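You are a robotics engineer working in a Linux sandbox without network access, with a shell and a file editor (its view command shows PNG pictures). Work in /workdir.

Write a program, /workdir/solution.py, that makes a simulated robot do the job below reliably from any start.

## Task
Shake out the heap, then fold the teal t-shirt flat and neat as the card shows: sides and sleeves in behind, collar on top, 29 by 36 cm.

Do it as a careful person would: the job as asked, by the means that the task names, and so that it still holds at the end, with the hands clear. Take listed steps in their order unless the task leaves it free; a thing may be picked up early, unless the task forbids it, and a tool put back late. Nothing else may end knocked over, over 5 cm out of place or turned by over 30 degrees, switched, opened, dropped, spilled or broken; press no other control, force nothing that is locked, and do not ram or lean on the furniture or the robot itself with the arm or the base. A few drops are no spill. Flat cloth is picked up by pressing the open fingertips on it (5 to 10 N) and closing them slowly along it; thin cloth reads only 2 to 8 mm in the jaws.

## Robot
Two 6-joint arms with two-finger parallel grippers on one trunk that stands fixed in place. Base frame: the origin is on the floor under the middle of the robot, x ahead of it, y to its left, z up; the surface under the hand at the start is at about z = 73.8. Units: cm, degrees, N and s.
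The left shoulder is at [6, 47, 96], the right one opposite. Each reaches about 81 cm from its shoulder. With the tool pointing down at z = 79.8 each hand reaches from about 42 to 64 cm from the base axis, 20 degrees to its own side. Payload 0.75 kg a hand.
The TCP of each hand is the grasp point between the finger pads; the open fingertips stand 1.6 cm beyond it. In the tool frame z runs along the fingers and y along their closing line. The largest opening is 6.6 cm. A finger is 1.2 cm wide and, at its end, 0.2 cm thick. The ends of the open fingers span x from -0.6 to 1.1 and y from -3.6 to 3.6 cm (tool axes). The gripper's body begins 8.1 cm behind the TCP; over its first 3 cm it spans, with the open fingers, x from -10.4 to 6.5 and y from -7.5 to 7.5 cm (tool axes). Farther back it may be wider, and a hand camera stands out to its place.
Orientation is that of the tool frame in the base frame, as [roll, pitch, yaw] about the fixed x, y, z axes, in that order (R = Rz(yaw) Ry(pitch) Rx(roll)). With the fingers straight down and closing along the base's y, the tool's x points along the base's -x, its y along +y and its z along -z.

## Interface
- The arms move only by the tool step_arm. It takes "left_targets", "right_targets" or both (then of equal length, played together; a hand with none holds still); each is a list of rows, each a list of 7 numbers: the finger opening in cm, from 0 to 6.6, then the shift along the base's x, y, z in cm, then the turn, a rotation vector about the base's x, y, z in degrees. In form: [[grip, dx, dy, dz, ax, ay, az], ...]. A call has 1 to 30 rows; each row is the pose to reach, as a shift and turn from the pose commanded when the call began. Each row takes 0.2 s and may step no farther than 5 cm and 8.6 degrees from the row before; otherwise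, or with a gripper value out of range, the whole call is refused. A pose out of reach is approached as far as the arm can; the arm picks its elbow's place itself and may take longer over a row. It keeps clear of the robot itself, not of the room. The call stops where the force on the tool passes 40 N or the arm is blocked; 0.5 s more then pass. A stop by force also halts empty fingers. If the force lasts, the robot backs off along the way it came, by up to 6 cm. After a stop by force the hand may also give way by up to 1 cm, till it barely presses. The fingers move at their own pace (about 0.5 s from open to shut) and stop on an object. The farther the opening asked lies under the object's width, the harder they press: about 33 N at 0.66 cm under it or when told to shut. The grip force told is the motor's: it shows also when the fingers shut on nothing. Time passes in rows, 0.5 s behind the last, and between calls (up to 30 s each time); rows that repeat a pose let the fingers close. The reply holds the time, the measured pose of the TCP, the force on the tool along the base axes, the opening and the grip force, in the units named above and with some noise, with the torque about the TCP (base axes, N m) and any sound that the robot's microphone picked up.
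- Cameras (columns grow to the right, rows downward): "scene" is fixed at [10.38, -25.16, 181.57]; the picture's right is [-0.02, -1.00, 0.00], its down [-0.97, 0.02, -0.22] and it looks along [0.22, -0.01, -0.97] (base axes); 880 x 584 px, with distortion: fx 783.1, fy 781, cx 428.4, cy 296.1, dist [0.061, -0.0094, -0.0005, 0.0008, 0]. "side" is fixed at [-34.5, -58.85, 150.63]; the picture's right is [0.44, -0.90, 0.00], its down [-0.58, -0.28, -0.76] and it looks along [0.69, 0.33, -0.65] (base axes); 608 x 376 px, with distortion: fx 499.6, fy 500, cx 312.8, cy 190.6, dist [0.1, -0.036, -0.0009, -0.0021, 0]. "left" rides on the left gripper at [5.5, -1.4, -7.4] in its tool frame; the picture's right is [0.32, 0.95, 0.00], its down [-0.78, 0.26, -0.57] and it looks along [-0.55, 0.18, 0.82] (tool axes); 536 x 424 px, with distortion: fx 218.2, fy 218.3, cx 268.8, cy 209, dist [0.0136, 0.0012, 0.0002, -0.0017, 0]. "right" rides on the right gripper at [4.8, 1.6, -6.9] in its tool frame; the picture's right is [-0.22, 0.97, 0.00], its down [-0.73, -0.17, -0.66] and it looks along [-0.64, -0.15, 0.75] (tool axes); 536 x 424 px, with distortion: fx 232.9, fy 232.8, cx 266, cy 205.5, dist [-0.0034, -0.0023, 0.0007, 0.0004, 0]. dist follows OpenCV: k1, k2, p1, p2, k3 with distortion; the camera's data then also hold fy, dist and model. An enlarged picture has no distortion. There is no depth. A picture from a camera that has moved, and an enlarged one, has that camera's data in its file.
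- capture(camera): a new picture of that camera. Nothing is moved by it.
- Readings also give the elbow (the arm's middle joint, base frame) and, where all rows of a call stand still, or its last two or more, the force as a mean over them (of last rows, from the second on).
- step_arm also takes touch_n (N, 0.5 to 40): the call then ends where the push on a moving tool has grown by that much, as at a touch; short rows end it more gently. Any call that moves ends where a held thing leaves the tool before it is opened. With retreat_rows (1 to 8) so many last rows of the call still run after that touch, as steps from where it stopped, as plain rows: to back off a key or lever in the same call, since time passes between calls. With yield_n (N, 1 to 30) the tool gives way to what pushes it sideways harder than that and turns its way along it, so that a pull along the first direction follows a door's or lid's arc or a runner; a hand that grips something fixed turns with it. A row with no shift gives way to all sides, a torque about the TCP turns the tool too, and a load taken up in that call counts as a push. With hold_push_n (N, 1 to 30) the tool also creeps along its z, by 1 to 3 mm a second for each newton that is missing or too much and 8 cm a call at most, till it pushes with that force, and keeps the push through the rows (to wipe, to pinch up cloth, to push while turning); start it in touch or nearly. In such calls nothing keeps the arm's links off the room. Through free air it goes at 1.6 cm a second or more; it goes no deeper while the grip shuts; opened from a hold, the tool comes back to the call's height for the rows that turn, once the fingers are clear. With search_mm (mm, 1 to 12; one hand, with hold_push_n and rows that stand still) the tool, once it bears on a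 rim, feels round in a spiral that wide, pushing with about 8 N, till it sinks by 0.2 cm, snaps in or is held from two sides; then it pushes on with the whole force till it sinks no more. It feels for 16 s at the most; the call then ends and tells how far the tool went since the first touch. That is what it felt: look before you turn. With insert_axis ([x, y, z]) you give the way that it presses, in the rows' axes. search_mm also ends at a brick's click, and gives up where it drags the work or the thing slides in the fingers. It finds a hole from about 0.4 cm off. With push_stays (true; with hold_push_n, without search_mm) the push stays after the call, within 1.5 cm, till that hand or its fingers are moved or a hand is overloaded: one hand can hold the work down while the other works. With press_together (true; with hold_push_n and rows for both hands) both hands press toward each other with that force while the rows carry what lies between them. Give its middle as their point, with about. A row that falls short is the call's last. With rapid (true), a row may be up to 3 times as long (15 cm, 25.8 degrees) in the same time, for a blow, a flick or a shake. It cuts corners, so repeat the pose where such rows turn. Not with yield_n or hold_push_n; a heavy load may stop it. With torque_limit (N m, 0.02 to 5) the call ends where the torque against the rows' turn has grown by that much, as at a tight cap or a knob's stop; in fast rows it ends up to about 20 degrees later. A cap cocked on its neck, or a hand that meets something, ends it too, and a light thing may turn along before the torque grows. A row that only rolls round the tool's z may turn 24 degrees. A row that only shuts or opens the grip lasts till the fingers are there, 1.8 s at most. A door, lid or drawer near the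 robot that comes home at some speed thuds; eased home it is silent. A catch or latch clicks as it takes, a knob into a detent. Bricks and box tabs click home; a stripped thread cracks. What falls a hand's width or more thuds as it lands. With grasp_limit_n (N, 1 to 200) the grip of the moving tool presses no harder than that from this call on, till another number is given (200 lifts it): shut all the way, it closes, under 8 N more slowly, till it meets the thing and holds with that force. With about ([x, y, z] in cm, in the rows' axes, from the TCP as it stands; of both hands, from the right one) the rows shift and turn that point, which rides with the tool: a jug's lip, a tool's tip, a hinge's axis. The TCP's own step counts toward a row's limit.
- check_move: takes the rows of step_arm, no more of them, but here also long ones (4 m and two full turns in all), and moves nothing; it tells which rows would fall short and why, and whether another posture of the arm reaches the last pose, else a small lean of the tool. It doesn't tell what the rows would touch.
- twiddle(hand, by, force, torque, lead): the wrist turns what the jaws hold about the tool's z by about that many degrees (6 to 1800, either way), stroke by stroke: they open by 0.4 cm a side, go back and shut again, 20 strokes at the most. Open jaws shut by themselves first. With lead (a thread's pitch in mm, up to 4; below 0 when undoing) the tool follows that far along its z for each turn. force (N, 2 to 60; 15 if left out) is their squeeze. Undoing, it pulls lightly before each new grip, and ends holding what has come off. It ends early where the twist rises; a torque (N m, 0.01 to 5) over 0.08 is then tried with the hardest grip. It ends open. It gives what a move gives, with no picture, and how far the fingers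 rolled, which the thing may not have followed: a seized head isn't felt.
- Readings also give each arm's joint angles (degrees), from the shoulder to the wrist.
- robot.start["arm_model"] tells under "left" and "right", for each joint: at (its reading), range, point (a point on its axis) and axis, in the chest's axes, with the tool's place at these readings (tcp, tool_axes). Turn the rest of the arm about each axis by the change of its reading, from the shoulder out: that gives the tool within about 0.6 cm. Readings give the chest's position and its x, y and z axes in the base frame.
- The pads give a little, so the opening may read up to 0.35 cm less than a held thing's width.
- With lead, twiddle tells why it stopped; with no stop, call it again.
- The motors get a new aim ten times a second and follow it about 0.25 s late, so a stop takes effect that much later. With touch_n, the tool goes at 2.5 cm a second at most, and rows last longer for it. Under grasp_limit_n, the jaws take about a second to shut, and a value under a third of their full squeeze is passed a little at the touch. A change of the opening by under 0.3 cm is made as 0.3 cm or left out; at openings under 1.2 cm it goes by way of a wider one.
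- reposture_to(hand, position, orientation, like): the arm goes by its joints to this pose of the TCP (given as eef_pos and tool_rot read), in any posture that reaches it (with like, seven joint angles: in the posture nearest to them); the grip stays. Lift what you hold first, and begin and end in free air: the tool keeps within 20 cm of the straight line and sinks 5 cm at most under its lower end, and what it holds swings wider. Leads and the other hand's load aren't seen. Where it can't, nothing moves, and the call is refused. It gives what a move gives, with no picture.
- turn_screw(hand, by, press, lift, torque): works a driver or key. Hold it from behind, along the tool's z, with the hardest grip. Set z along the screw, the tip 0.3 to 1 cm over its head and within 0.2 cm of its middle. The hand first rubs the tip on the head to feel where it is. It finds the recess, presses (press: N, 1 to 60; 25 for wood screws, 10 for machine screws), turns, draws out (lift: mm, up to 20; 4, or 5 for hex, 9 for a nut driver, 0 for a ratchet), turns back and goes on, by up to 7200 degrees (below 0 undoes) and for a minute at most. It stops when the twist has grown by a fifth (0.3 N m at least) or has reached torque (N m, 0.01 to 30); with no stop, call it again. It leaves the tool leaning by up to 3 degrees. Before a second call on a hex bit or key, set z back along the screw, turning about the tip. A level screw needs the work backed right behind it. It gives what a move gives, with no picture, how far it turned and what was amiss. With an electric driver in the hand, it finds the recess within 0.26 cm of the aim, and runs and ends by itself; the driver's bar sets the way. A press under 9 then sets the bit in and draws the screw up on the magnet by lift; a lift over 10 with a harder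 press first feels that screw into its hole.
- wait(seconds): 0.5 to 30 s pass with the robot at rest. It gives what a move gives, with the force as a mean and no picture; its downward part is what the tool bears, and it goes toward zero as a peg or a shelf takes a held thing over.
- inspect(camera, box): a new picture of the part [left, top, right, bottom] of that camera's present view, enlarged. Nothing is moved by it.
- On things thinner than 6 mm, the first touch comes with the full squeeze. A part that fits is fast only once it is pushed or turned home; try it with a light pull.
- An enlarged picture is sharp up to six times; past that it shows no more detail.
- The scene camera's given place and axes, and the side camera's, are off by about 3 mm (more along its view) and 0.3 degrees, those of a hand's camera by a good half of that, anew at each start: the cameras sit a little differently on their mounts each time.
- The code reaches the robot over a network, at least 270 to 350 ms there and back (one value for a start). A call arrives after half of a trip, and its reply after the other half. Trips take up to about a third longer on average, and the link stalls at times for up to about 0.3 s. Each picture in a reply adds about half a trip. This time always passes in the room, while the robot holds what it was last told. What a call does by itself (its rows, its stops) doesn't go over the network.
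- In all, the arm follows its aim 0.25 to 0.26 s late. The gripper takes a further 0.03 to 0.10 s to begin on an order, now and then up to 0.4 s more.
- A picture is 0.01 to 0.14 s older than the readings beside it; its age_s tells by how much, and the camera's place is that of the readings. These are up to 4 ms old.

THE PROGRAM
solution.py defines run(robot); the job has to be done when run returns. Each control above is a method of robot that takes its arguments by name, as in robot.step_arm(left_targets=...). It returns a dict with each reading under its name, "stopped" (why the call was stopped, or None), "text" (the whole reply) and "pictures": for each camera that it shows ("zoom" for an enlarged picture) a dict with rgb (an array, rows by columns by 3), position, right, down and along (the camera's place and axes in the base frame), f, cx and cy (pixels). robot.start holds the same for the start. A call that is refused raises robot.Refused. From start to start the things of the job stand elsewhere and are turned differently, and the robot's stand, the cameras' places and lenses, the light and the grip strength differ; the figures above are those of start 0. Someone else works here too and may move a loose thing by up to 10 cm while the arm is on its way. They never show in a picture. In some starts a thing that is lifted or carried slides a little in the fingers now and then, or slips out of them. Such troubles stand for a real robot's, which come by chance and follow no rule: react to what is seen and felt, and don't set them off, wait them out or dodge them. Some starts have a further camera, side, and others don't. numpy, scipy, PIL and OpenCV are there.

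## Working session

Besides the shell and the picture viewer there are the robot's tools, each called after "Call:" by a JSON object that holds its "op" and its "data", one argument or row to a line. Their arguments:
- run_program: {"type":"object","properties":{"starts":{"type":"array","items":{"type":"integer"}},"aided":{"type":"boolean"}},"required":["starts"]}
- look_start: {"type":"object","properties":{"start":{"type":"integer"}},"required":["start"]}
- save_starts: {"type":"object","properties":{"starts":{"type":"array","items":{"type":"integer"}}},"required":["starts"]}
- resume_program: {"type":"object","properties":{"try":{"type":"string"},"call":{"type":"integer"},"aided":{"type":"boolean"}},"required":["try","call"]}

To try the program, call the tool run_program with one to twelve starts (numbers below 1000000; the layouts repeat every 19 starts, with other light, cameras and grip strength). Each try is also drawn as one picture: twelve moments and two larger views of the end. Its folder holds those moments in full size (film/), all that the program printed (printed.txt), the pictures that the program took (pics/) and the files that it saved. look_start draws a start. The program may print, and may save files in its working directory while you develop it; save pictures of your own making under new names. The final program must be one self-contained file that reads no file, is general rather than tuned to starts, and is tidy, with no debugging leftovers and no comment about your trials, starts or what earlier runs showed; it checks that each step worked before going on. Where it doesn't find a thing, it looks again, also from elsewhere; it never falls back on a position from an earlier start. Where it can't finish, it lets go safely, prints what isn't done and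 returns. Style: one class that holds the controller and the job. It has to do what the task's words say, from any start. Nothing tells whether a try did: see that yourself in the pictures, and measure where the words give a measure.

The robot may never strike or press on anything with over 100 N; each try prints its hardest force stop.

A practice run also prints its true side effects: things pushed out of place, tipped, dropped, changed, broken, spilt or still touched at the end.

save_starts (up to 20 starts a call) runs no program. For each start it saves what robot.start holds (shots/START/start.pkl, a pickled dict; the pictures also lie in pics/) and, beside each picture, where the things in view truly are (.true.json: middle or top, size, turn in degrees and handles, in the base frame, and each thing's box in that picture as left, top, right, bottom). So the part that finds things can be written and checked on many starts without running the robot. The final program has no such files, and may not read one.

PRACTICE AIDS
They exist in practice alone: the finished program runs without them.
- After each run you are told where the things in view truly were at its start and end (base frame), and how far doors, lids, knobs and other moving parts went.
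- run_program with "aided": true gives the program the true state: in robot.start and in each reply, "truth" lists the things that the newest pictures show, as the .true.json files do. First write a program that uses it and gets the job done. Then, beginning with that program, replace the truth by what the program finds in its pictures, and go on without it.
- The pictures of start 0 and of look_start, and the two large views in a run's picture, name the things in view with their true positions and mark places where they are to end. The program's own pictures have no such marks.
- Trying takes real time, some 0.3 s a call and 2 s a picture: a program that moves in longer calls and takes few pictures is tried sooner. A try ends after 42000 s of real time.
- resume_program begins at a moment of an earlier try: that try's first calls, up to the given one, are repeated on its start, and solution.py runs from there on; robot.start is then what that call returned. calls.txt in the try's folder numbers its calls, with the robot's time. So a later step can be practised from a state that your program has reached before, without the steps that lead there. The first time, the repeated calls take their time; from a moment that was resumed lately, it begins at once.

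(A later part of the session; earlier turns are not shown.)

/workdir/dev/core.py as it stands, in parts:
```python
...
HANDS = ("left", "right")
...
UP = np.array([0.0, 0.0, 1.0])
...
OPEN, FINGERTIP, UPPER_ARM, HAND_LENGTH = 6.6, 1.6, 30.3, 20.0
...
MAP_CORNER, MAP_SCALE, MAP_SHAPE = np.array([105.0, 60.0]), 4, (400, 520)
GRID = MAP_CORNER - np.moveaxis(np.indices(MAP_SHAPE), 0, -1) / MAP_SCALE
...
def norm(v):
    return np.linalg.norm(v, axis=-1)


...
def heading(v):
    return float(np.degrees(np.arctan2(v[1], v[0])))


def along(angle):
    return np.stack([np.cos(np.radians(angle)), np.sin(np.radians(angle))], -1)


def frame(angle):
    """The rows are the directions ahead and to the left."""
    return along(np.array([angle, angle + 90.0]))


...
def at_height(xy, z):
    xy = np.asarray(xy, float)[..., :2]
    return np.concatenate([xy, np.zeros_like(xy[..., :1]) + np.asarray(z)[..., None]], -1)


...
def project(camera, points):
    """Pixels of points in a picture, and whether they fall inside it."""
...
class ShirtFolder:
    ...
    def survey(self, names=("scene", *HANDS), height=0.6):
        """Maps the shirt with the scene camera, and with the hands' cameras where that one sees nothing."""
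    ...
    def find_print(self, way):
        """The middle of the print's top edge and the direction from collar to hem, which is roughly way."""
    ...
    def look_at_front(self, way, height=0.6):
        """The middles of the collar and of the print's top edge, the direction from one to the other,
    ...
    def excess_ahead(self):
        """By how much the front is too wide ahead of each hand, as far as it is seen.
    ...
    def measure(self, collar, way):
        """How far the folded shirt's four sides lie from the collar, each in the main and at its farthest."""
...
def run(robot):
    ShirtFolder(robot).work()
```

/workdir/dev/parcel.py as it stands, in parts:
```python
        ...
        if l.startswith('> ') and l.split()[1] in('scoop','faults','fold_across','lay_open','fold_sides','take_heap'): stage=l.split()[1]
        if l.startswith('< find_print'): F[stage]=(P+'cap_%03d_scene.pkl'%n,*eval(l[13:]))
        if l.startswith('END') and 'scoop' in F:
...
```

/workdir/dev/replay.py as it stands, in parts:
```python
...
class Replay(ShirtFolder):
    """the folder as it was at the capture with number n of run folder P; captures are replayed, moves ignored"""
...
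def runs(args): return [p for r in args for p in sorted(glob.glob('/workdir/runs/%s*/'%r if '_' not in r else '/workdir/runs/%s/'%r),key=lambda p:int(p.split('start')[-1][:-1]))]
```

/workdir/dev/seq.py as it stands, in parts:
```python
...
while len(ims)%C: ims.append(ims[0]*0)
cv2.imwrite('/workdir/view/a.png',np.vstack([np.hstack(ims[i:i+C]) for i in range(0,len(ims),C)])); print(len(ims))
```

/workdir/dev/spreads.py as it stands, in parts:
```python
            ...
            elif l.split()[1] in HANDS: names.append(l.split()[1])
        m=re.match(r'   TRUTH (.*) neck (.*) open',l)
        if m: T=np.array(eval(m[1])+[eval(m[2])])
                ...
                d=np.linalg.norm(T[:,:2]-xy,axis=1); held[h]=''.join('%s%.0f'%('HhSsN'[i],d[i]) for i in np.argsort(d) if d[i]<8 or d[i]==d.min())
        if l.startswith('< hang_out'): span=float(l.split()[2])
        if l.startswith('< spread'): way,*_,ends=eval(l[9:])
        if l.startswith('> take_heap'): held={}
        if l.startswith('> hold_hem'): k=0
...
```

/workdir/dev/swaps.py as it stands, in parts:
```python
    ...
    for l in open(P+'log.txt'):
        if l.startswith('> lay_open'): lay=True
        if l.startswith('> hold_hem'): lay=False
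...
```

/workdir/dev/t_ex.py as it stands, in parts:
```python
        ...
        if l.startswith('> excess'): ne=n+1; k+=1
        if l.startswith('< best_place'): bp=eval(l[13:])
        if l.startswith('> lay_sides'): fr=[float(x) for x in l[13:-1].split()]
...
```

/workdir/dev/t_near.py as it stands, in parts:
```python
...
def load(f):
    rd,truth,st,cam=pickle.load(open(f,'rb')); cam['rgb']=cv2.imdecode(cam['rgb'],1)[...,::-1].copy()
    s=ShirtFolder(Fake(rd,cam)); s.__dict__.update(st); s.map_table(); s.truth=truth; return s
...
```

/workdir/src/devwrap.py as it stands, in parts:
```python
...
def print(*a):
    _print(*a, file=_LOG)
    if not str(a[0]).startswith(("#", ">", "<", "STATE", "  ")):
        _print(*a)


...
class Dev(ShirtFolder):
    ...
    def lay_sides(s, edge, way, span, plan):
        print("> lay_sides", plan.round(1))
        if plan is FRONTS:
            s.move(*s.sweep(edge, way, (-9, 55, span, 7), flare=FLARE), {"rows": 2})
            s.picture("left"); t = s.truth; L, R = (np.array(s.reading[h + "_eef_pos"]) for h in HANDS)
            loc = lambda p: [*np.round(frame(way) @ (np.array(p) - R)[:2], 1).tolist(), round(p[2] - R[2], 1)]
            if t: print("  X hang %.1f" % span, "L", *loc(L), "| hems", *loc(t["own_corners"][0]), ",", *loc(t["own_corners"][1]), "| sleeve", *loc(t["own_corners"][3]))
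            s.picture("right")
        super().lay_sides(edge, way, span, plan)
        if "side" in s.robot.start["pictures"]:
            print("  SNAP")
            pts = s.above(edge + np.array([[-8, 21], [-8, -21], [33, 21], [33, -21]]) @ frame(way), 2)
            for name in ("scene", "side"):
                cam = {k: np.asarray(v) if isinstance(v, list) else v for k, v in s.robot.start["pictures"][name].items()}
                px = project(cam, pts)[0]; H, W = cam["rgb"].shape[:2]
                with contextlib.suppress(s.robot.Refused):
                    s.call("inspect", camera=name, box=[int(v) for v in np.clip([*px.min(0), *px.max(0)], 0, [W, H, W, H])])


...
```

```bash
cd /workdir/dev; cat replay.py; cat > spreads3.py <<'E'
from replay import *
out=[]
for P in runs(sys.argv[1:]):
    T=None; held={}; span=None; after=''
    L=open(P+'log.txt').read().split('\n')
    for i,l in enumerate(L):
        if l[:1]=='#':
            n=int(l.split()[0][1:])
            if l.split()[1]=='scene': ns=n; names=['scene']
            elif l.split()[1] in HANDS: names.append(l.split()[1])
        m=re.match(r'   TRUTH (.*) neck (.*) open',l)
        if m: T=np.array(eval(m[1])+[eval(m[2])])
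        if l.startswith('> pinch') and T is not None:
            for h,(xy,f) in eval(l[8:l.index('}')+1]).items():
                d=np.linalg.norm(T[:,:2]-xy,axis=1); held[h]=''.join('%s%.0f'%('HhSsN'[i],d[i]) for i in np.argsort(d) if d[i]<8 or d[i]==d.min())
        if l.startswith('< hang_out'): span=float(l.split()[2])
        if l.startswith('< hold_far_ends'): after='far'
        if l.startswith('< best_place'): edge=np.array(eval(l[13:])[0])
        if l.startswith('> spread'): length=float(l.split()[3])
        if l.startswith('> take_heap'): held={}
        if l.startswith('< spread'):
            way,*_,ends=eval(l[9:])
            s=Replay(P,ns); s.survey(names)
            nxt=[x.split()[1]+(x.split()[2] if 'is_hem' in x else '') for x in L[i+1:] if x.startswith(('> spread','> hold_far_ends','> free_sleeve','> lay_open','< is_hem True','> change_hands'))][:1]
            loc=(GRID[s.shirt]-edge)@frame(way).T
            name=P.split('/')[-2].replace('_start','_')+':%d'%ns
            print(name,after or '   ',length,'%-8s %-8s'%(held.get('left'),held.get('right')),'span %.0f'%span,'way',way,'ends',[int(round((np.array(e)-edge)@along(way))) for e in ends.values()],'nearest',loc[loc[:,0].argmin()].round(),nxt)
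            out.append(dict(name=name,after=after,length=length,edge=edge,held=dict(held),span=span,way=way,ends=ends,nxt=nxt,truth=s.truth,shirt=s.shirt,known=s.known,lettering=s.lettering,colours=s.colours,access={h:v.astype(np.float32) for h,v in s.access.items()}))
            after=''
pickle.dump(out,open('spreads3.pkl','wb')); print(len(out))
E
time python3 spreads3.py 064 065 068
```

```text
import sys,pickle,glob,re,os; sys.path.insert(0,'/workdir/dev')
from core import *
def cap(f):
    rd,truth,st,cam=pickle.load(open(f,'rb')); cam['rgb']=cv2.imdecode(cam['rgb'],1)[...,::-1].copy(); return rd,truth,st,cam
class Replay(ShirtFolder):
    """the folder as it was at the capture with number n of run folder P; captures are replayed, moves ignored"""
    def __init__(s,P,n):
        s.caps=[f for f in sorted(glob.glob(P+'cap_*.pkl')) if int(f.split('cap_')[1].split('_')[0])>=n]
        rd,s.truth,st,_=cap(s.caps[0]); super().__init__(type('R',(),{'start':rd})); s.__dict__.update(st); s.map_table()
    def move(s,*a,**k): pass
    def call(s,control,camera,box=None):
        key='zoom' if box else camera
        i=[f.endswith(key+'.pkl') for f in s.caps].index(True); s.reading,s.truth,_,cam=cap(s.caps[i]); s.caps=s.caps[i+1:]
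        return {'pictures':{key:cam}}
def runs(args): return [p for r in args for p in sorted(glob.glob('/workdir/runs/%s*/'%r if '_' not in r else '/workdir/runs/%s/'%r),key=lambda p:int(p.split('start')[-1][:-1]))]
064_76:63 far 55.0 h2       s2       span 79 way -6.0 ends [25, 31] nearest [ 5. 12.] []
064_77:51 far 55.0 h2       s10      span 82 way -4.0 ends [31, 32] nearest [23. 13.] []
064_78:75 far 55.0 h6S6     N3S6     span 75 way -4.0 ends [28, 34] nearest [12. 13.] []
064_79:46 far 55.0 s2H7     h3S8     span 78 way -2.0 ends [30, 31] nearest [  6. -11.] []
064_80:47 far 55.0 s2H3     h3S6     span 82 way -4.0 ends [27, 30] nearest [15. 17.] []
064_81:62 far 55.0 H5       S2N8     span 80 way -6.0 ends [28, 34] nearest [18. 17.] []
064_82:51 far 55.0 s1H5h8   h2       span 79 way -14.0 ends [22, 33] nearest [16.  5.] []
064_83:62 far 55.0 h3       s3       span 81 way -2.0 ends [32, 33] nearest [12.  8.] []
064_84:47 far 55.0 S2h7     s2       span 79 way -12.0 ends [21, 33] nearest [0. 4.] ['is_hemTrue']
064_85:53 far 55.0 S2N4     H3s3     span 80 way -6.0 ends [27, 31] nearest [23. 23.] []
064_86:53 far 55.0 S2N4     s1H7     span 74 way -2.0 ends [30, 33] nearest [4. 2.] ['is_hemTrue']
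064_87:59 far 55.0 H4       S7N7s7   span 81 way -4.0 ends [29, 30] nearest [ 24. -18.] []
065_76:55 far 55.0 N4S4     H5       span 68 way -6.0 ends [24, 33] nearest [20. 33.] ['hold_far_ends']
065_76:85 far 55.0 S4       H2       span 80 way -6.0 ends [25, 31] nearest [14. -2.] ['spread']
065_76:102     55.0 S4       s0       span 76 way -6.0 ends [24, 31] nearest [ 5. -1.] ['is_hemTrue']
065_77:52 far 55.0 h3       s1       span 75 way -4.0 ends [31, 32] nearest [14. 20.] ['spread']
065_77:69     55.0 S1       s1       span 76 way -4.0 ends [31, 32] nearest [ 5. 11.] ['is_hemTrue']
065_78:73 far 55.0 S2       s2       span 73 way -4.0 ends [28, 34] nearest [0. 2.] ['is_hemTrue']
065_79:48 far 55.0 s2       h3S7     span 77 way -2.0 ends [30, 31] nearest [  9. -12.] ['spread']
065_79:65     55.0 s2       S3       span 76 way -2.0 ends [30, 31] nearest [ 5. 18.] ['is_hemTrue']
065_80:47 far 55.0 s2H5     h4       span 81 way -4.0 ends [27, 30] nearest [15. 10.] ['spread']
065_80:66     55.0 s2H5     S1       span 76 way -4.0 ends [27, 31] nearest [10. 18.] ['is_hemTrue']
065_81:50 far 55.0 h5       S2       span 80 way -6.0 ends [28, 34] nearest [ 7. 12.] ['spread']
065_81:70     55.0 s2       S2       span 83 way -6.0 ends [28, 33] nearest [ 0. 21.] ['is_hemTrue']
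065_82:51 far 55.0 s1H4     h3S5     span 82 way -14.0 ends [22, 33] nearest [15. -1.] ['spread']
065_82:70     55.0 s1       H9       span 65 way -14.0 ends [22, 37] nearest [  1. -15.] ['is_hemTrue']
065_83:51 far 55.0 h3       s2       span 84 way -2.0 ends [32, 33] nearest [12. 16.] ['spread']
065_83:68     55.0 S1       s2       span 76 way -2.0 ends [31, 33] nearest [ 2. 11.] ['is_hemTrue']
065_83:107     59.0 S2       s3       span 72 way -2.0 ends [31, 33] nearest [ 7. -8.] ['is_hemTrue']
065_85:64 far 55.0 h3       s2       span 80 way -6.0 ends [27, 31] nearest [ 8. 10.] ['spread']
065_85:85     55.0 S4       s2       span 71 way -6.0 ends [27, 33] nearest [ 1. 15.] ['is_hemTrue']
065_87:60 far 55.0 H3       S10      span 77 way -4.0 ends [29, 32] nearest [19.  2.] ['spread']
065_87:77     55.0 H3       s3       span 65 way -4.0 ends [27, 34] nearest [-11.  -7.] ['spread']
065_87:97     55.0 H3       S1       span 83 way -4.0 ends [29, 30] nearest [17. 15.] ['spread']
065_87:116     55.0 s1       S1       span 76 way -4.0 ends [29, 32] nearest [ 8. 24.] ['is_hemTrue']
065_88:75 far 55.0 N3       H2       span 70 way 0.0 ends [34, 34] nearest [27. 14.] ['spread']
065_88:90     55.0 S1       H2       span 65 way 0.0 ends [34, 34] nearest [-9. -4.] ['spread']
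065_88:106     55.0 S1       s12      span 71 way 0.0 ends [34, 34] nearest [ 5. 14.] ['is_hemTrue']
068_89:82 far 55.0 H4       S3       span 78 way -4.0 ends [28, 31] nearest [14. 10.] ['spread']
068_89:99     55.0 s1       S3       span 76 way -4.0 ends [28, 31] nearest [ 4. 20.] ['is_hemTrue']
068_90:62 far 55.0 s3       H8       span 76 way -2.0 ends [33, 33] nearest [12. -8.] ['spread']
068_90:81     55.0 s3       S3       span 76 way -2.0 ends [33, 33] nearest [ 1. 12.] ['is_hemTrue']
068_91:49 far 55.0 s1H5     S3       span 76 way -6.0 ends [26, 32] nearest [ 1. 20.] ['is_hemTrue']
068_92:47 far 55.0 s2       S2h7     span 78 way -6.0 ends [26, 33] nearest [ 1. 19.] ['is_hemTrue']
068_93:54 far 55.0 S2N6     H2       span 75 way 0.0 ends [34, 33] nearest [ 21. -14.] ['spread']
068_93:73     55.0 S2N6     s2       span 76 way 0.0 ends [34, 33] nearest [ 4. -2.] ['is_hemTrue']
068_94:48 far 55.0 s2H4     h4       span 79 way -4.0 ends [27, 34] nearest [ 14. -11.] ['spread']
068_94:67     55.0 s2H4     S3       span 76 way -4.0 ends [27, 34] nearest [ 3. 21.] ['is_hemTrue']
068_95:79 far 55.0 s1       S3h7     span 65 way -8.0 ends [22, 34] nearest [ 3. 24.] ['is_hemTrue']
068_96:49 far 55.0 h1       s3       span 73 way 0.0 ends [32, 30] nearest [12. 17.] ['spread']
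068_96:65     55.0 S2       s3       span 71 way 0.0 ends [32, 30] nearest [ 0. 21.] ['is_hemTrue']
068_96:117 far 55.0 S1N7     H2       span 78 way 0.0 ends [33, 30] nearest [ 14. -10.] ['spread']
068_96:136     55.0 N7       H2       span 76 way 0.0 ends [33, 30] nearest [15. 27.] ['free_sleeve']
068_96:142     39.0 N7       H2       span 70 way 0.0 ends [32, 30] nearest [-2. 25.] ['hold_far_ends']
068_96:169 far 55.0 N5       h3       span 78 way 0.0 ends [33, 30] nearest [ 16. -16.] ['spread']
068_96:185     55.0 N5       H2       span 71 way 0.0 ends [32, 30] nearest [ 16. -24.] ['free_sleeve']
068_96:192     39.0 N5       H2       span 70 way 0.0 ends [32, 30] nearest [  1. -24.] ['hold_far_ends']
068_96:223 far 55.0 s2       h3       span 82 way 0.0 ends [33, 30] nearest [11. -7.] ['spread']
068_96:240     55.0 s2       S2       span 76 way 0.0 ends [33, 30] nearest [ 0. 21.] ['is_hemTrue']
068_97:48 far 55.0 S1N5     s2H5     span 71 way -6.0 ends [25, 33] nearest [0. 4.] ['is_hemTrue']
068_98:48 far 55.0 s0H6     h4       span 82 way -4.0 ends [30, 30] nearest [15. 17.] ['spread']
068_98:67     55.0 s0H6     S2       span 76 way -4.0 ends [30, 31] nearest [8. 8.] ['is_hemTrue']
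068_99:61 far 55.0 S3       H3       span 76 way -4.0 ends [27, 31] nearest [  6. -16.] ['spread']
068_99:78     55.0 S3       s3       span 76 way -4.0 ends [27, 31] nearest [ 1. 15.] ['is_hemTrue']
64
real	0m11.554s
user	0m11.222s
sys	0m0.554s
```

```bash
cd /workdir; for s in 100 101 102 103 104; do echo $s $(ls runs/069_start$s/pics | grep -E 'zoom.png|scene.png' | sort -n | sed 's/_scene.png/s/;s/_zoom.png/Z/' | tr '\n' ' ' | cut -c1-420); done; cat > dev/pick.py <<'E'
"""pick.py COLS SCALE RUN:N...: scene pictures of final runs, seen from above"""
import sys,glob,json; sys.path.insert(0,'/workdir/dev')
from core import *
C=int(sys.argv[1]); k=1/float(sys.argv[2]); ims=[]
for a in sys.argv[3:]:
    if ':' in a: run,a=a.split(':')
    f='/workdir/runs/%s/pics/%03d_scene.png'%(run.replace('_','_start'),int(a))
    cam={b:np.array(v) if isinstance(v,list) else v for b,v in json.load(open(f[:-3]+'json')).items()}; cam['rgb']=cv2.imread(f)
    g=np.moveaxis(np.mgrid[76:16:-k,30:-42:-k],0,-1); v=cv2.remap(cam['rgb'],project(cam,at_height(g,75))[0].astype(np.float32),None,cv2.INTER_LINEAR)
    for c,t in(((0,0,0),3),((0,255,255),1)): cv2.putText(v,run+':'+a,(3,v.shape[0]-5),0,.5,c,t)
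    ims.append(v)
while len(ims)%C: ims.append(ims[0]*0)
cv2.imwrite('/workdir/view/a.png',np.vstack([np.hstack(ims[i:i+C]) for i in range(0,len(ims),C)])); print(len(ims))
E
```

```text
100 000s 002s 005s 006s 025s 040s 057s 081s 101s 120s 127s 140s 158s 179s 197s 200s 214s 231s 233s 236s 237Z 240Z 247s 250s 251Z 254Z 256s
101 000s 002s 005s 006s 022s 040s 054s 070s 098s 117s 137s 157s 163s 184s 187s 204s 221s 225s 227s 230s 231Z 234Z 241s 244s 245Z 248Z 255s 258s 259Z 262Z 269s 272s 273Z 276Z 278s 281s 299s 312s 328s 345s 352s 366s 381s 396s 416s 428s 442s 453s 469s 471s 490s 493s 510s 526s 530s 532s 535s 536Z 539Z 545s 548s 549Z 552Z 554s 557s 573s 586s 601s 603s 619s 632s 647s 661s 673s 692s 712s 728s 742s 753s 770s 782s 793s 810s 822s
102 000s 002s 005s 006s 022s 039s 060s 062s 087s 089s 113s 115s 136s 138s 167s 170s 184s 201s 205s 207s 210s 211Z 214Z 221s 224s 225Z 228Z 230s
103 000s 002s 005s 006s 027s 046s 068s 090s 112s 115s 140s 160s 163s 180s 197s 201s 203s 206s 207Z 210Z 217s 220s 221Z 224Z 226s 229s 244s 267s 285s 304s 321s 324s 344s 362s 365s 388s 406s 422s 430s 442s 459s 476s 494s 497s 510s 526s 530s 534s 536s 539s 540Z 543Z 549s 552s 553Z 556Z 558s
104 000s 002s 005s 006s 030s 050s 067s 088s 111s 129s 135s 153s 156s 173s 191s 195s 197s 200s 201Z 204Z 213s 216s 217Z 220Z 222s
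```

```bash
cd /workdir; python3 dev/pick.py 5 5.2 069_101:187 204 221 225 227 493 510 526 530 532 069_103:163 180 197 201 203 497 510 526 534 536 069_104:156 173 191 195 197
```

```text
25
```

View /workdir/view/a.png

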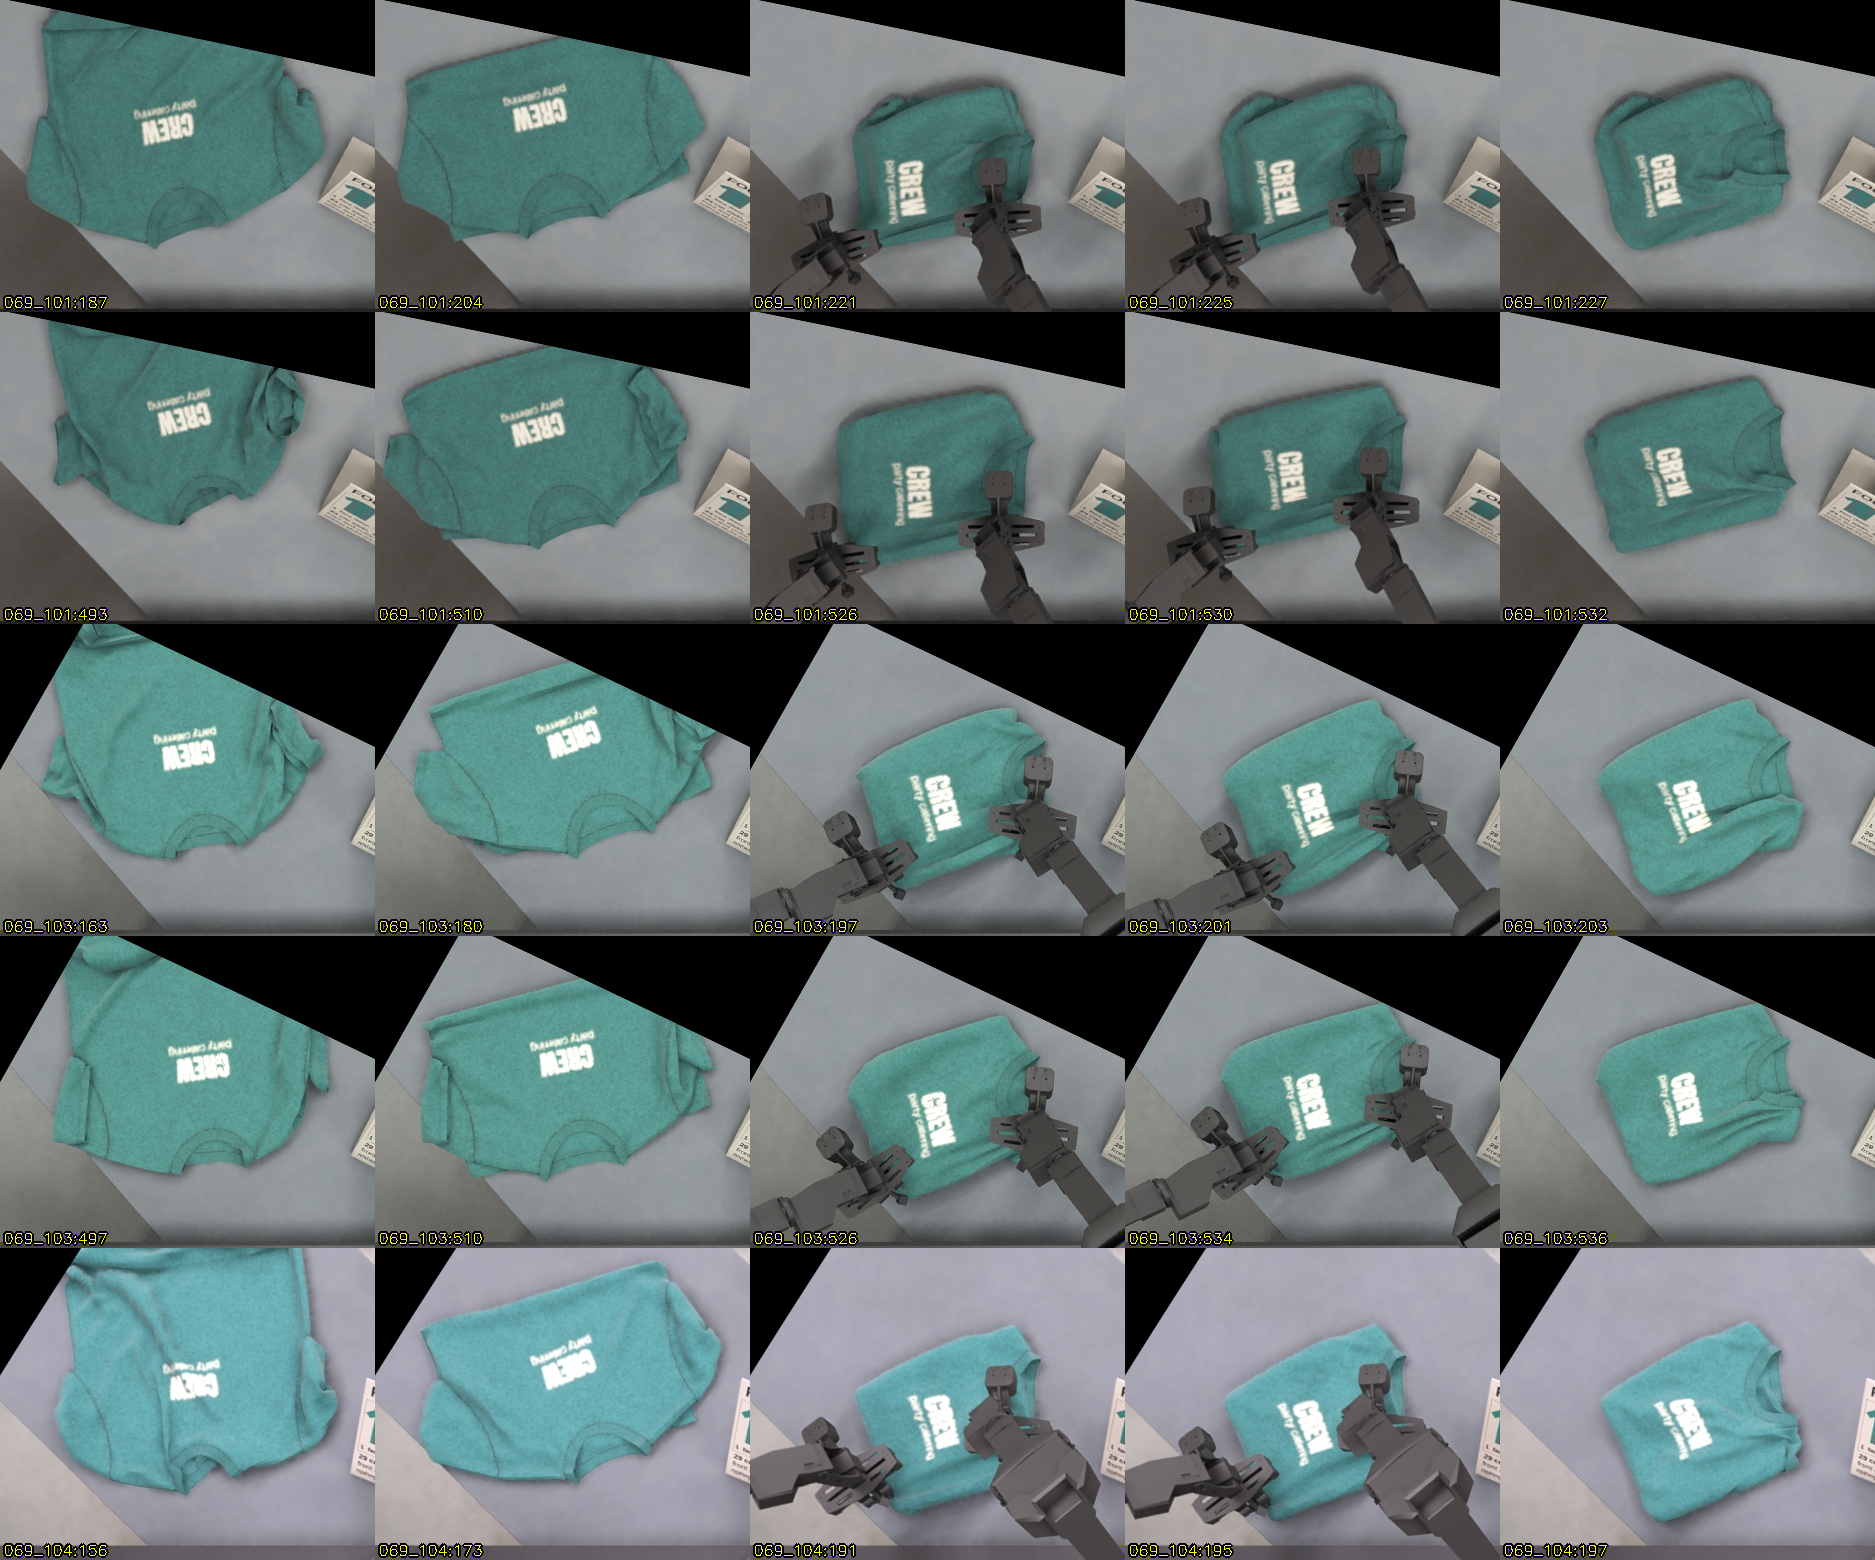

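```bash
cd /workdir/dev; cat > t_slack.py <<'E'
from replay import *
ims=[]
for P in runs(sys.argv[1:]):
    L=open(P+'log.txt').read().split('\n'); lays=[]; end=None; rest=None
    for i,l in enumerate(L):
        if l[:1]=='#':
            n=int(l.split()[0][1:])
            if l.split()[1]=='scene' and os.path.exists(P+'cap_%03d_scene.pkl'%n): ns=n
        if l.startswith('> lay_sides'): plan=l[12:]
        if l.startswith('< excess_ahead'): lays.append((ns,plan))
        if l.startswith('< faults'): end=ns
    if not lays: continue
    name=P.split('/')[-2].replace('_start','_')
    for ns,plan in lays:
        s=Replay(P,ns); ex=s.excess_ahead(); way=heading(s.aim['left']-s.aim['right']); f=s.find_print(way)
        if not f: print(name,ns,'no print'); continue
        off=np.mean(s.offsets,0)
        loc={h:frame(way)@((s.aim[h]+FINGERTIP*s.turn[h].apply(UP))[:2]-f[0]) for h in HANDS}
        print(name,ns,plan,'ex',ex.round(1),'L',loc['left'].round(1),'R',loc['right'].round(1),'turn %.0f'%(f[1]-way),'off',(frame(way)@off).round(1),'z',[round(s.aim[h][2]-s.table,1) for h in HANDS])
    if end:
        s=Replay(P,end); collar,o,w,smooth=s.look_at_front(way,1.3); m=s.measure(collar,w)
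        print('      END near',m[2].round(1),'far',m[3].round(1),'len',(m[0]+m[1]).round(1),'smooth',smooth)
        g=collar+np.moveaxis(np.mgrid[-5:41:.17,-20:20:.17],0,-1)@frame(w); px=((MAP_CORNER-g)*MAP_SCALE)[...,::-1].astype(np.float32)
        v=cv2.remap(s.colours[...,::-1].copy(),px,None,cv2.INTER_CUBIC); cv2.putText(v,name,(3,14),0,.5,(0,0,255),1); ims.append(v)
C=7
while len(ims)%C: ims.append(ims[0]*0)
cv2.imwrite('/workdir/view/a.png',np.vstack([np.hstack(ims[i:i+C]) for i in range(0,len(ims),C)]))
E
python3 t_slack.py 065 066 067 068
```

```text
065_76 156 [27.6 24.1] ex [-1.9 -0.3] L [12.9  9. ] R [-15.4   9.1] turn -1 off [-0.2 -0.5] z [np.float64(2.6), np.float64(2.7)]
065_76 162 [29.  24.5] ex [-0.8  0.7] L [13.3  9.1] R [-15.5   9.1] turn -2 off [-0.3 -0.5] z [np.float64(2.6), np.float64(2.7)]
      END near [13.9 14.1] far [15.3 15.4] len [34.  35.6] smooth True
065_77 125 [27.6 24.1] ex [-1.9 -0.9] L [14.   9.9] R [-14.    9.9] turn -2 off [-0.7  0.2] z [np.float64(2.7), np.float64(2.7)]
065_77 131 [29.3 25.2] ex [-0.8  0.3] L [14. 10.] R [-14.1  10. ] turn -2 off [-0.7  0.2] z [np.float64(2.7), np.float64(2.9)]
      END near [12.1 12.7] far [16.  16.1] len [40.5 44.2] smooth True
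065_78 133 [27.6 24.1] ex [ 0.6 -2.7] L [14.8  9.9] R [-13.6   9.9] turn -8 off [-0.8  0.2] z [np.float64(2.4), np.float64(3.0)]
065_78 139 [27.2 26.5] ex [ 0.7 -0.2] L [14.3 10.2] R [-13.6  10.2] turn -5 off [-0.8  0. ] z [np.float64(2.4), np.float64(3.0)]
      END near [13.3 13.5] far [14.9 15. ] len [35.1 36.7] smooth True
065_79 144 [27.6 24.1] ex [-0.3  0.3] L [13.7  9.9] R [-13.5   9.9] turn -2 off [-0.3  0.2] z [np.float64(3.0), np.float64(3.2)]
      END near [14.1 14.4] far [14.2 14.5] len [33.3 34. ] smooth True
065_80 146 [27.6 24.1] ex [-1.5  0.3] L [15.   9.5] R [-13.2   9.6] turn 0 off [0.8 0.3] z [np.float64(2.5), np.float64(2.8)]
065_80 152 [29.  23.8] ex [0.6 0.7] L [15.4  8.7] R [-13.4   8.7] turn -2 off [0.8 0.2] z [np.float64(2.6), np.float64(2.8)]
      END near [13.1 13.3] far [15.3 15.3] len [34.6 36.4] smooth True
065_81 148 [27.6 24.1] ex [-1.5 -1.3] L [14.6  9.4] R [-15.5   9.4] turn 2 off [-0.1  0. ] z [np.float64(3.0), np.float64(2.6)]
065_81 154 [28.7 25.5] ex [0.3 1.8] L [14.7  8.9] R [-15.5   8.9] turn 2 off [-0.1  0. ] z [np.float64(2.7), np.float64(2.7)]
      END near [12.9 13.1] far [16.  16.2] len [38.7 41.2] smooth True
065_82 154 [27.6 24.1] ex [-0.   2.3] L [14.9  7.6] R [-12.4   7.7] turn -4 off [ 0.5 -0.2] z [np.float64(3.1), np.float64(2.9)]
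065_82 160 [27.6 22.5] ex [-0.   0.9] L [14.9  7.8] R [-12.6   7.8] turn -4 off [ 0.4 -0.2] z [np.float64(3.1), np.float64(2.9)]
      END near [12.6 12.8] far [15.7 15.8] len [34.  35.7] smooth False
065_83 163 [27.6 24.1] ex [1.3 1.5] L [13.6  8.2] R [-14.2   8.2] turn 1 off [ 0.4 -0.9] z [np.float64(3.2), np.float64(3.0)]
065_83 169 [26.5 22.8] ex [0.5 0.8] L [13.5  8.3] R [-14.4   8.3] turn 0 off [ 0.4 -0.9] z [np.float64(3.1), np.float64(2.9)]
      END near [13.9 14. ] far [15.9 16. ] len [32.8 33.4] smooth True
065_85 144 [27.6 24.1] ex [0. 0.] L [11.4  9.4] R [-16.5   9.4] turn -0 off [-0.3 -0.6] z [np.float64(2.6), np.float64(3.0)]
      END near [16.6 16.8] far [13.8 14. ] len [33.5 33.8] smooth True
065_87 193 [27.6 24.1] ex [-2.5  0.9] L [12.5  9.2] R [-15.1   9.3] turn 4 off [0.5 0.3] z [np.float64(2.5), np.float64(2.9)]
065_87 199 [29.7 23.4] ex [-1.3  1.3] L [13.1  8.3] R [-15.3   8.4] turn 2 off [0.5 0.2] z [np.float64(2.6), np.float64(2.9)]
      END near [14.3 14.4] far [14.  14.5] len [32.8 33.9] smooth True
065_88 162 [27.6 24.1] ex [-0.5  0.7] L [13.9  9.3] R [-13.8   9.3] turn -4 off [-0.8 -0.1] z [np.float64(3.0), np.float64(3.1)]
      END near [13.  13.2] far [16.2 16.3] len [35.  37.3] smooth True
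066_84 105 [27.6 24.1] ex [-5.1  0.8] L [13.4  9.3] R [-12.9   9.3] turn 7 off [-0.4 -1. ] z [np.float64(2.8), np.float64(2.7)]
066_84 109 [30.6 23.6] ex [0.4 2.4] L [14.   8.2] R [-13.2   8.3] turn 6 off [-0.6 -0.9] z [np.float64(2.8), np.float64(2.7)]
066_84 113 [30.3 22.2] ex [1.9 0.7] L [15.  7.] R [-12.5   7. ] turn -7 off [-0.6 -0.9] z [np.float64(2.8), np.float64(2.6)]
      END near [12.7 13. ] far [15.9 16.2] len [33.2 34.7] smooth False
067_84 107 [27.6 24.1] ex [-2.5  1. ] L [14.   8.6] R [-14.4   8.6] turn 3 off [-0.4 -1. ] z [np.float64(2.6), np.float64(2.8)]
067_84 111 [29.6 23.6] ex [-0.8  1.1] L [14.1  7.8] R [-14.1   7.8] turn -2 off [-0.5 -0.9] z [np.float64(2.5), np.float64(2.7)]
      END near [12.9 13. ] far [15.5 15.6] len [34.3 36.1] smooth True
068_89 175 [28.3 24.3] ex [2.5 0.9] L [16.4  9.5] R [-11.8   9.5] turn -5 off [-0.   0.6] z [np.float64(2.2), np.float64(2.8)]
068_89 181 [26.5 24.3] ex [1.1 0. ] L [16.2  9.5] R [-12.1   9.6] turn -4 off [-0.1  0.6] z [np.float64(2.3), np.float64(2.8)]
      END near [14.8 15. ] far [13.8 14. ] len [37. 38.] smooth False
068_90 163 [28.3 24.3] ex [0.2 0.7] L [14.9  9.4] R [-13.1   9.5] turn -0 off [-0.2  0.1] z [np.float64(3.0), np.float64(2.9)]
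      END near [12.2 12.4] far [16.7 16.8] len [36.2 38.3] smooth True
068_91 132 [28.3 24.3] ex [-1.6 -0.9] L [14.6  9.6] R [-13.2   9.6] turn -0 off [ 0.2 -0.1] z [np.float64(2.4), np.float64(2.9)]
068_91 138 [30.  25.4] ex [-0.2  0.6] L [14.5  9.7] R [-13.3   9.7] turn -0 off [ 0.2 -0.1] z [np.float64(2.4), np.float64(3.0)]
      END near [13.7 14. ] far [15.9 16.1] len [34.2 36. ] smooth True
068_92 130 [28.3 24.3] ex [-1.5  0.1] L [15.3  8.8] R [-13.2   8.8] turn -2 off [ 0.4 -0.4] z [np.float64(2.5), np.float64(2.9)]
068_92 136 [29.9 24.7] ex [1.  1.2] L [15.5  8.4] R [-13.    8.4] turn -4 off [ 0.4 -0.4] z [np.float64(2.6), np.float64(2.9)]
      END near [12.4 12.7] far [16.6 16.7] len [34.9 37.3] smooth True
068_93 138 [28.3 24.3] ex [0.6 0.9] L [14.2  9.3] R [-13.1   9.3] turn -2 off [-0.   0.2] z [np.float64(3.2), np.float64(3.1)]
      END near [13.6 13.9] far [16.3 16.4] len [35.3 37.3] smooth True
068_94 145 [28.3 24.3] ex [5.4 1.8] L [16.2  9.1] R [-10.9   9.1] turn -6 off [-0.   0.7] z [np.float64(3.1), np.float64(2.9)]
068_94 151 [25.3 23.4] ex [-1.5 -0.2] L [15.8  9.9] R [-11.5  10. ] turn -1 off [-0.1  0.7] z [np.float64(3.0), np.float64(2.9)]
068_94 157 [26.9 24. ] ex [-0.1  0.5] L [15.9  9.8] R [-11.4   9.8] turn -2 off [-0.1  0.7] z [np.float64(3.0), np.float64(2.8)]
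      END near [10.8 10.9] far [17.1 17.4] len [36.1 37.7] smooth False
068_95 164 [28.3 24.3] ex [-1.1  1.1] L [14.6  9.8] R [-14.3   9.9] turn -2 off [-0.2  0.3] z [np.float64(2.6), np.float64(2.6)]
068_95 170 [29.4 23.8] ex [-1.   0.7] L [14.7  9.9] R [-14.2   9.9] turn -1 off [-0.2  0.3] z [np.float64(2.7), np.float64(2.6)]
      END near [13.8 13.9] far [15.2 15.5] len [34.5 36.2] smooth True
068_96 318 [28.3 24.3] ex [-0.6  0.5] L [14.   9.8] R [-15.1   9.8] turn -4 off [-1.3 -0.1] z [np.float64(2.8), np.float64(3.0)]
      END near [14.4 14.5] far [15.5 15.9] len [34.8 36.4] smooth True
068_97 105 [28.3 24.3] ex [-0.3  0.8] L [14.6  9.5] R [-13.2   9.5] turn -4 off [-0.4  0.1] z [np.float64(2.8), np.float64(3.0)]
      END near [14.2 14.3] far [15.7 16.1] len [33.9 35.2] smooth True
068_98 146 [28.3 24.3] ex [-2.5 -1.4] L [13.6 10.5] R [-15.1  10.5] turn -1 off [-0.5  0.1] z [np.float64(2.8), np.float64(3.1)]
068_98 152 [30.7 25.9] ex [-1.   0.5] L [13.8 10.3] R [-15.2  10.3] turn -2 off [-0.5  0.1] z [np.float64(2.8), np.float64(3.1)]
      END near [13.3 13.8] far [14.9 14.9] len [33.5 34.8] smooth True
068_99 136 [28.3 24.3] ex [-0.9  0.4] L [14.4  9.9] R [-15.6   9.9] turn -0 off [ 0. -0.] z [np.float64(2.6), np.float64(2.8)]
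068_99 142 [29.4 24.4] ex [-1.2  0.3] L [14.6  9.3] R [-15.1   9.4] turn -4 off [ 0. -0.] z [np.float64(2.5), np.float64(2.8)]
068_99 148 [30.6 24.6] ex [0.3 1. ] L [14.8  9. ] R [-15.   9.] turn -6 off [ 0. -0.] z [np.float64(2.6), np.float64(2.8)]
```

View /workdir/view/a.png

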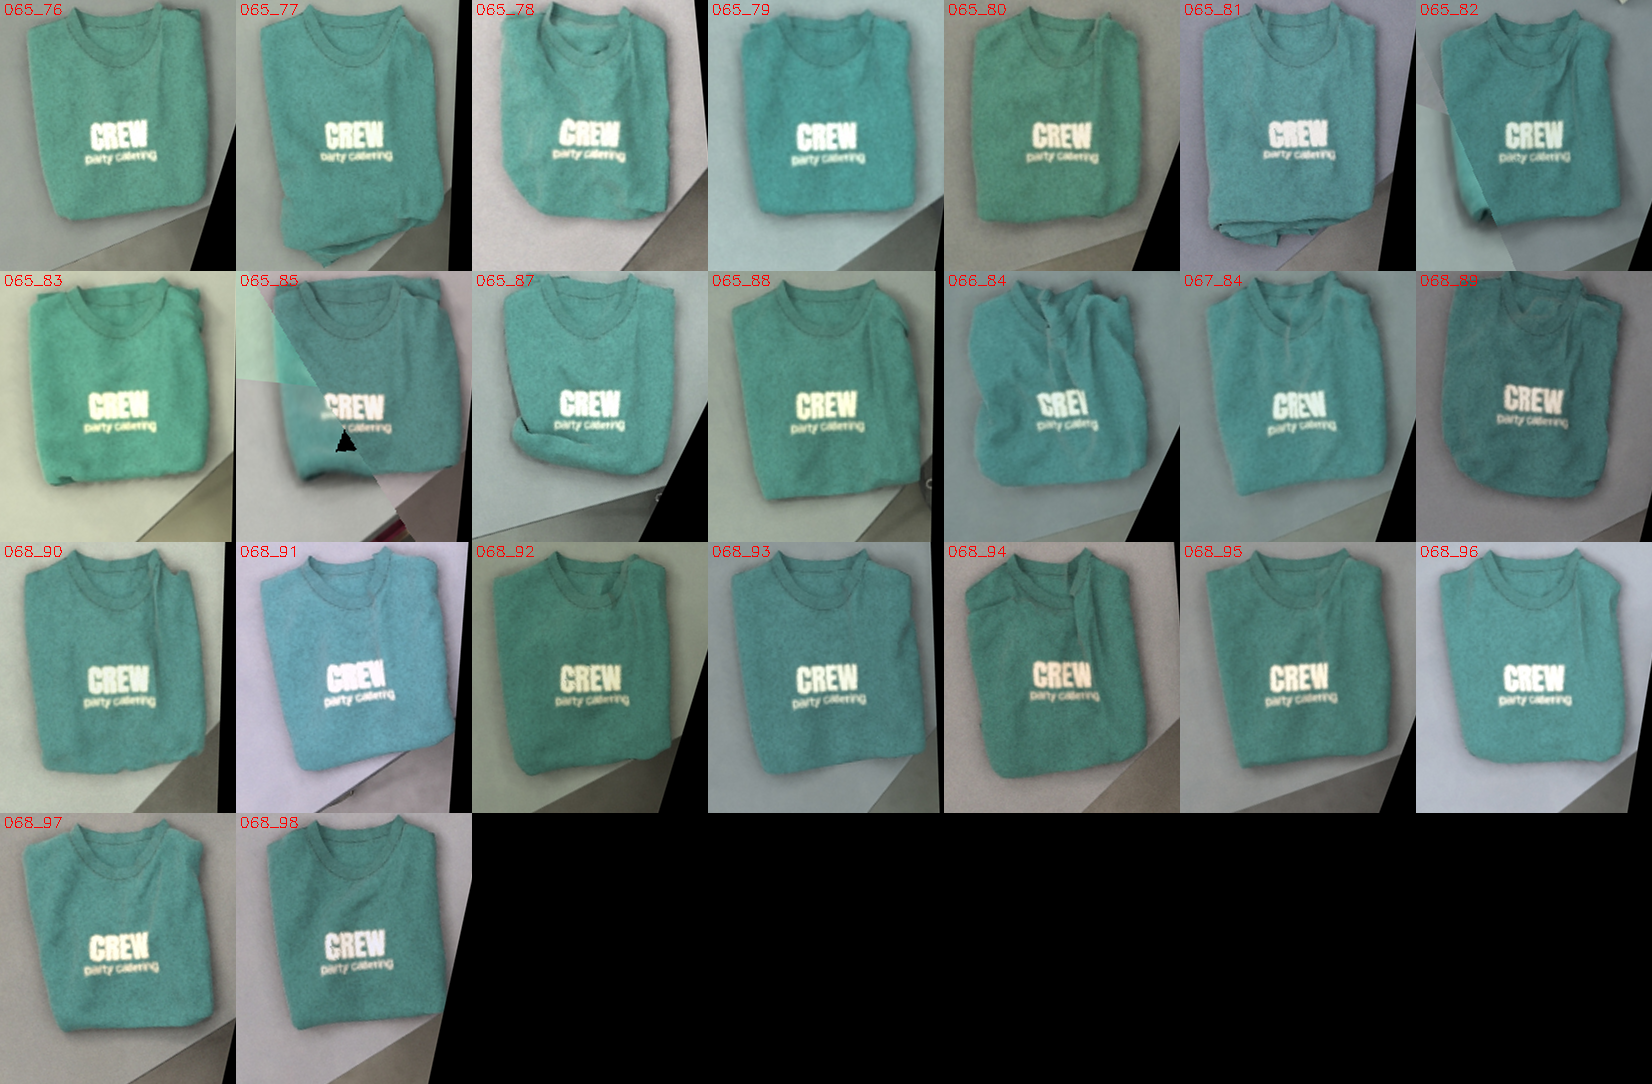

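```bash
cd /workdir; cp -r src src_069; cat dev/ed.py; cat dev/s_full.py; cat build.py; cat dev/t_dec.py; grep -n "HELD_LINE =\|HALF_WIDTH =\|FRONTS =" src_065/a_head.py src_068/a_head.py
```

```text
A,B,C,D,F,Z,W=('/workdir/src/'+n for n in ('a_head.py','b_motion.py','c_vision.py','d_unfold.py','e_fold.py','z_tail.py','devwrap.py'))
def sub(p,a,b,n=1):
    s=open(p).read(); assert a in s,(p,a); open(p,'w').write(s.replace(a,b) if n==0 else s.replace(a,b,n))
def cut(p,start,end,new):
    s=open(p).read(); a=s.index(start); b=s.index(end,a+1) if end else len(s); open(p,'w').write(s[:a]+new+s[b:])
s.find_room()
while True:
    try:
        s.hold_hem(s.hold_far_ends(s.take_heap())); s.scoop(s.fold_across(s.lay_open())); f = s.faults(s.fold_sides(), s.flatten())
        print("END", f, round(s.truth["top_z"] - s.table, 1), round(s.reading["clock"]))
        break
    except Setback as e:
        import traceback
        print("SET", round(s.reading["clock"]), str(e)[:70], [f.name for f in traceback.extract_tb(e.__traceback__) if f.name not in ("f", "move", "play", "check_hold")][1:])
        s.survey(["scene"])
        if s.reading["clock"] > 260:
            s.put_down()
            break
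"""build.py final | build.py dev [SCRIPT [RUN CALL]]"""
import sys, glob, re, os
core=''.join(open(f).read() for f in sorted(glob.glob('/workdir/src/?_*.py')))
open('/workdir/dev/core.py','w').write(core)
if sys.argv[1]=='dev':
    script=sys.argv[2] if len(sys.argv)>2 else 's.work()'
    if os.path.exists(script): script=open(script).read()
    st=None
    if len(sys.argv)>3:
        L=[eval(l[6:]) for l in open('/workdir/runs/%s/log.txt'%sys.argv[3]) if l.startswith('STATE')]
        n=int(sys.argv[4]); st=([l for l in L if l['n']<=n] or L[:1])[-1]; st['n']=n
    core+=open('/workdir/src/devwrap.py').read()+'\n\nRESUME = %r\nSCRIPT = %r\n'%(st,script)
if sys.argv[1]!='core': open('/workdir/solution.py','w').write(core)
"""runs hold_hem of the dev build on saved spreads, with the mock arms"""
import sys,glob,os,runpy,pickle; sys.path.insert(0,'/workdir/dev')
import mock2, replay
os.makedirs('/tmp/mock',exist_ok=True); os.chdir('/tmp/mock'); os.system('rm -f *')
G=runpy.run_path('/workdir/solution.py'); globals().update({k:v for k,v in G.items() if k[0]!='_' and k!='print'})
ims=[]
for P in replay.runs(['064']):
    if 'EXC' not in open(P+'printed.txt').read(): continue
    L=[l for l in open(P+'log.txt') if l[0]=='#']; k=max(i for i,l in enumerate(L) if l.split()[1]=='scene')
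    r=replay.Replay(P,int(L[k].split()[0][1:])); r.survey([l.split()[1] for l in L[k:]])
    class T(Dev):
        def survey(s,*a,**k): s.shirt,s.known,s.lettering=r.shirt,r.known,r.lettering
        def offset_seen(s,hand,xy): return np.zeros(2)
        def hold_far_ends(s,hand): raise StopIteration
        def tension(s): return 10*(norm(s.aim['left']-s.aim['right'])>70)
    s=T(mock2.Mock('0')); s.edges,s.card=r.edges,r.card; s.map_table(); s.im=r.colours[...,::-1].copy(); s.imname='x.jpg'; s.move(*s.withdraw())
    s.take({'left':np.array([50,10.]),'right':np.array([50,-20.])}); s.im=r.colours[...,::-1].copy()
    try: s.hold_hem(60)
    except (StopIteration,Setback) as e: print(P[-3:-1],repr(e))
    for nm,p in zip('HhSsN',r.truth['own_corners']+[r.truth['neck']]): cv2.putText(s.im,nm,to_px(p),0,.5,(255,0,255),1)
    cv2.putText(s.im,P[-3:-1],(75,90),0,.6,(0,255,255),2); ims.append(s.im[70:300,70:430])
cv2.imwrite('/workdir/view/a.png',np.vstack([np.hstack(ims[:5]),np.hstack(ims[5:])]))
src_065/a_head.py:30:FRONTS = np.array([27.6, 24.1])
src_068/a_head.py:30:FRONTS = np.array([28.8, 24.6])
```

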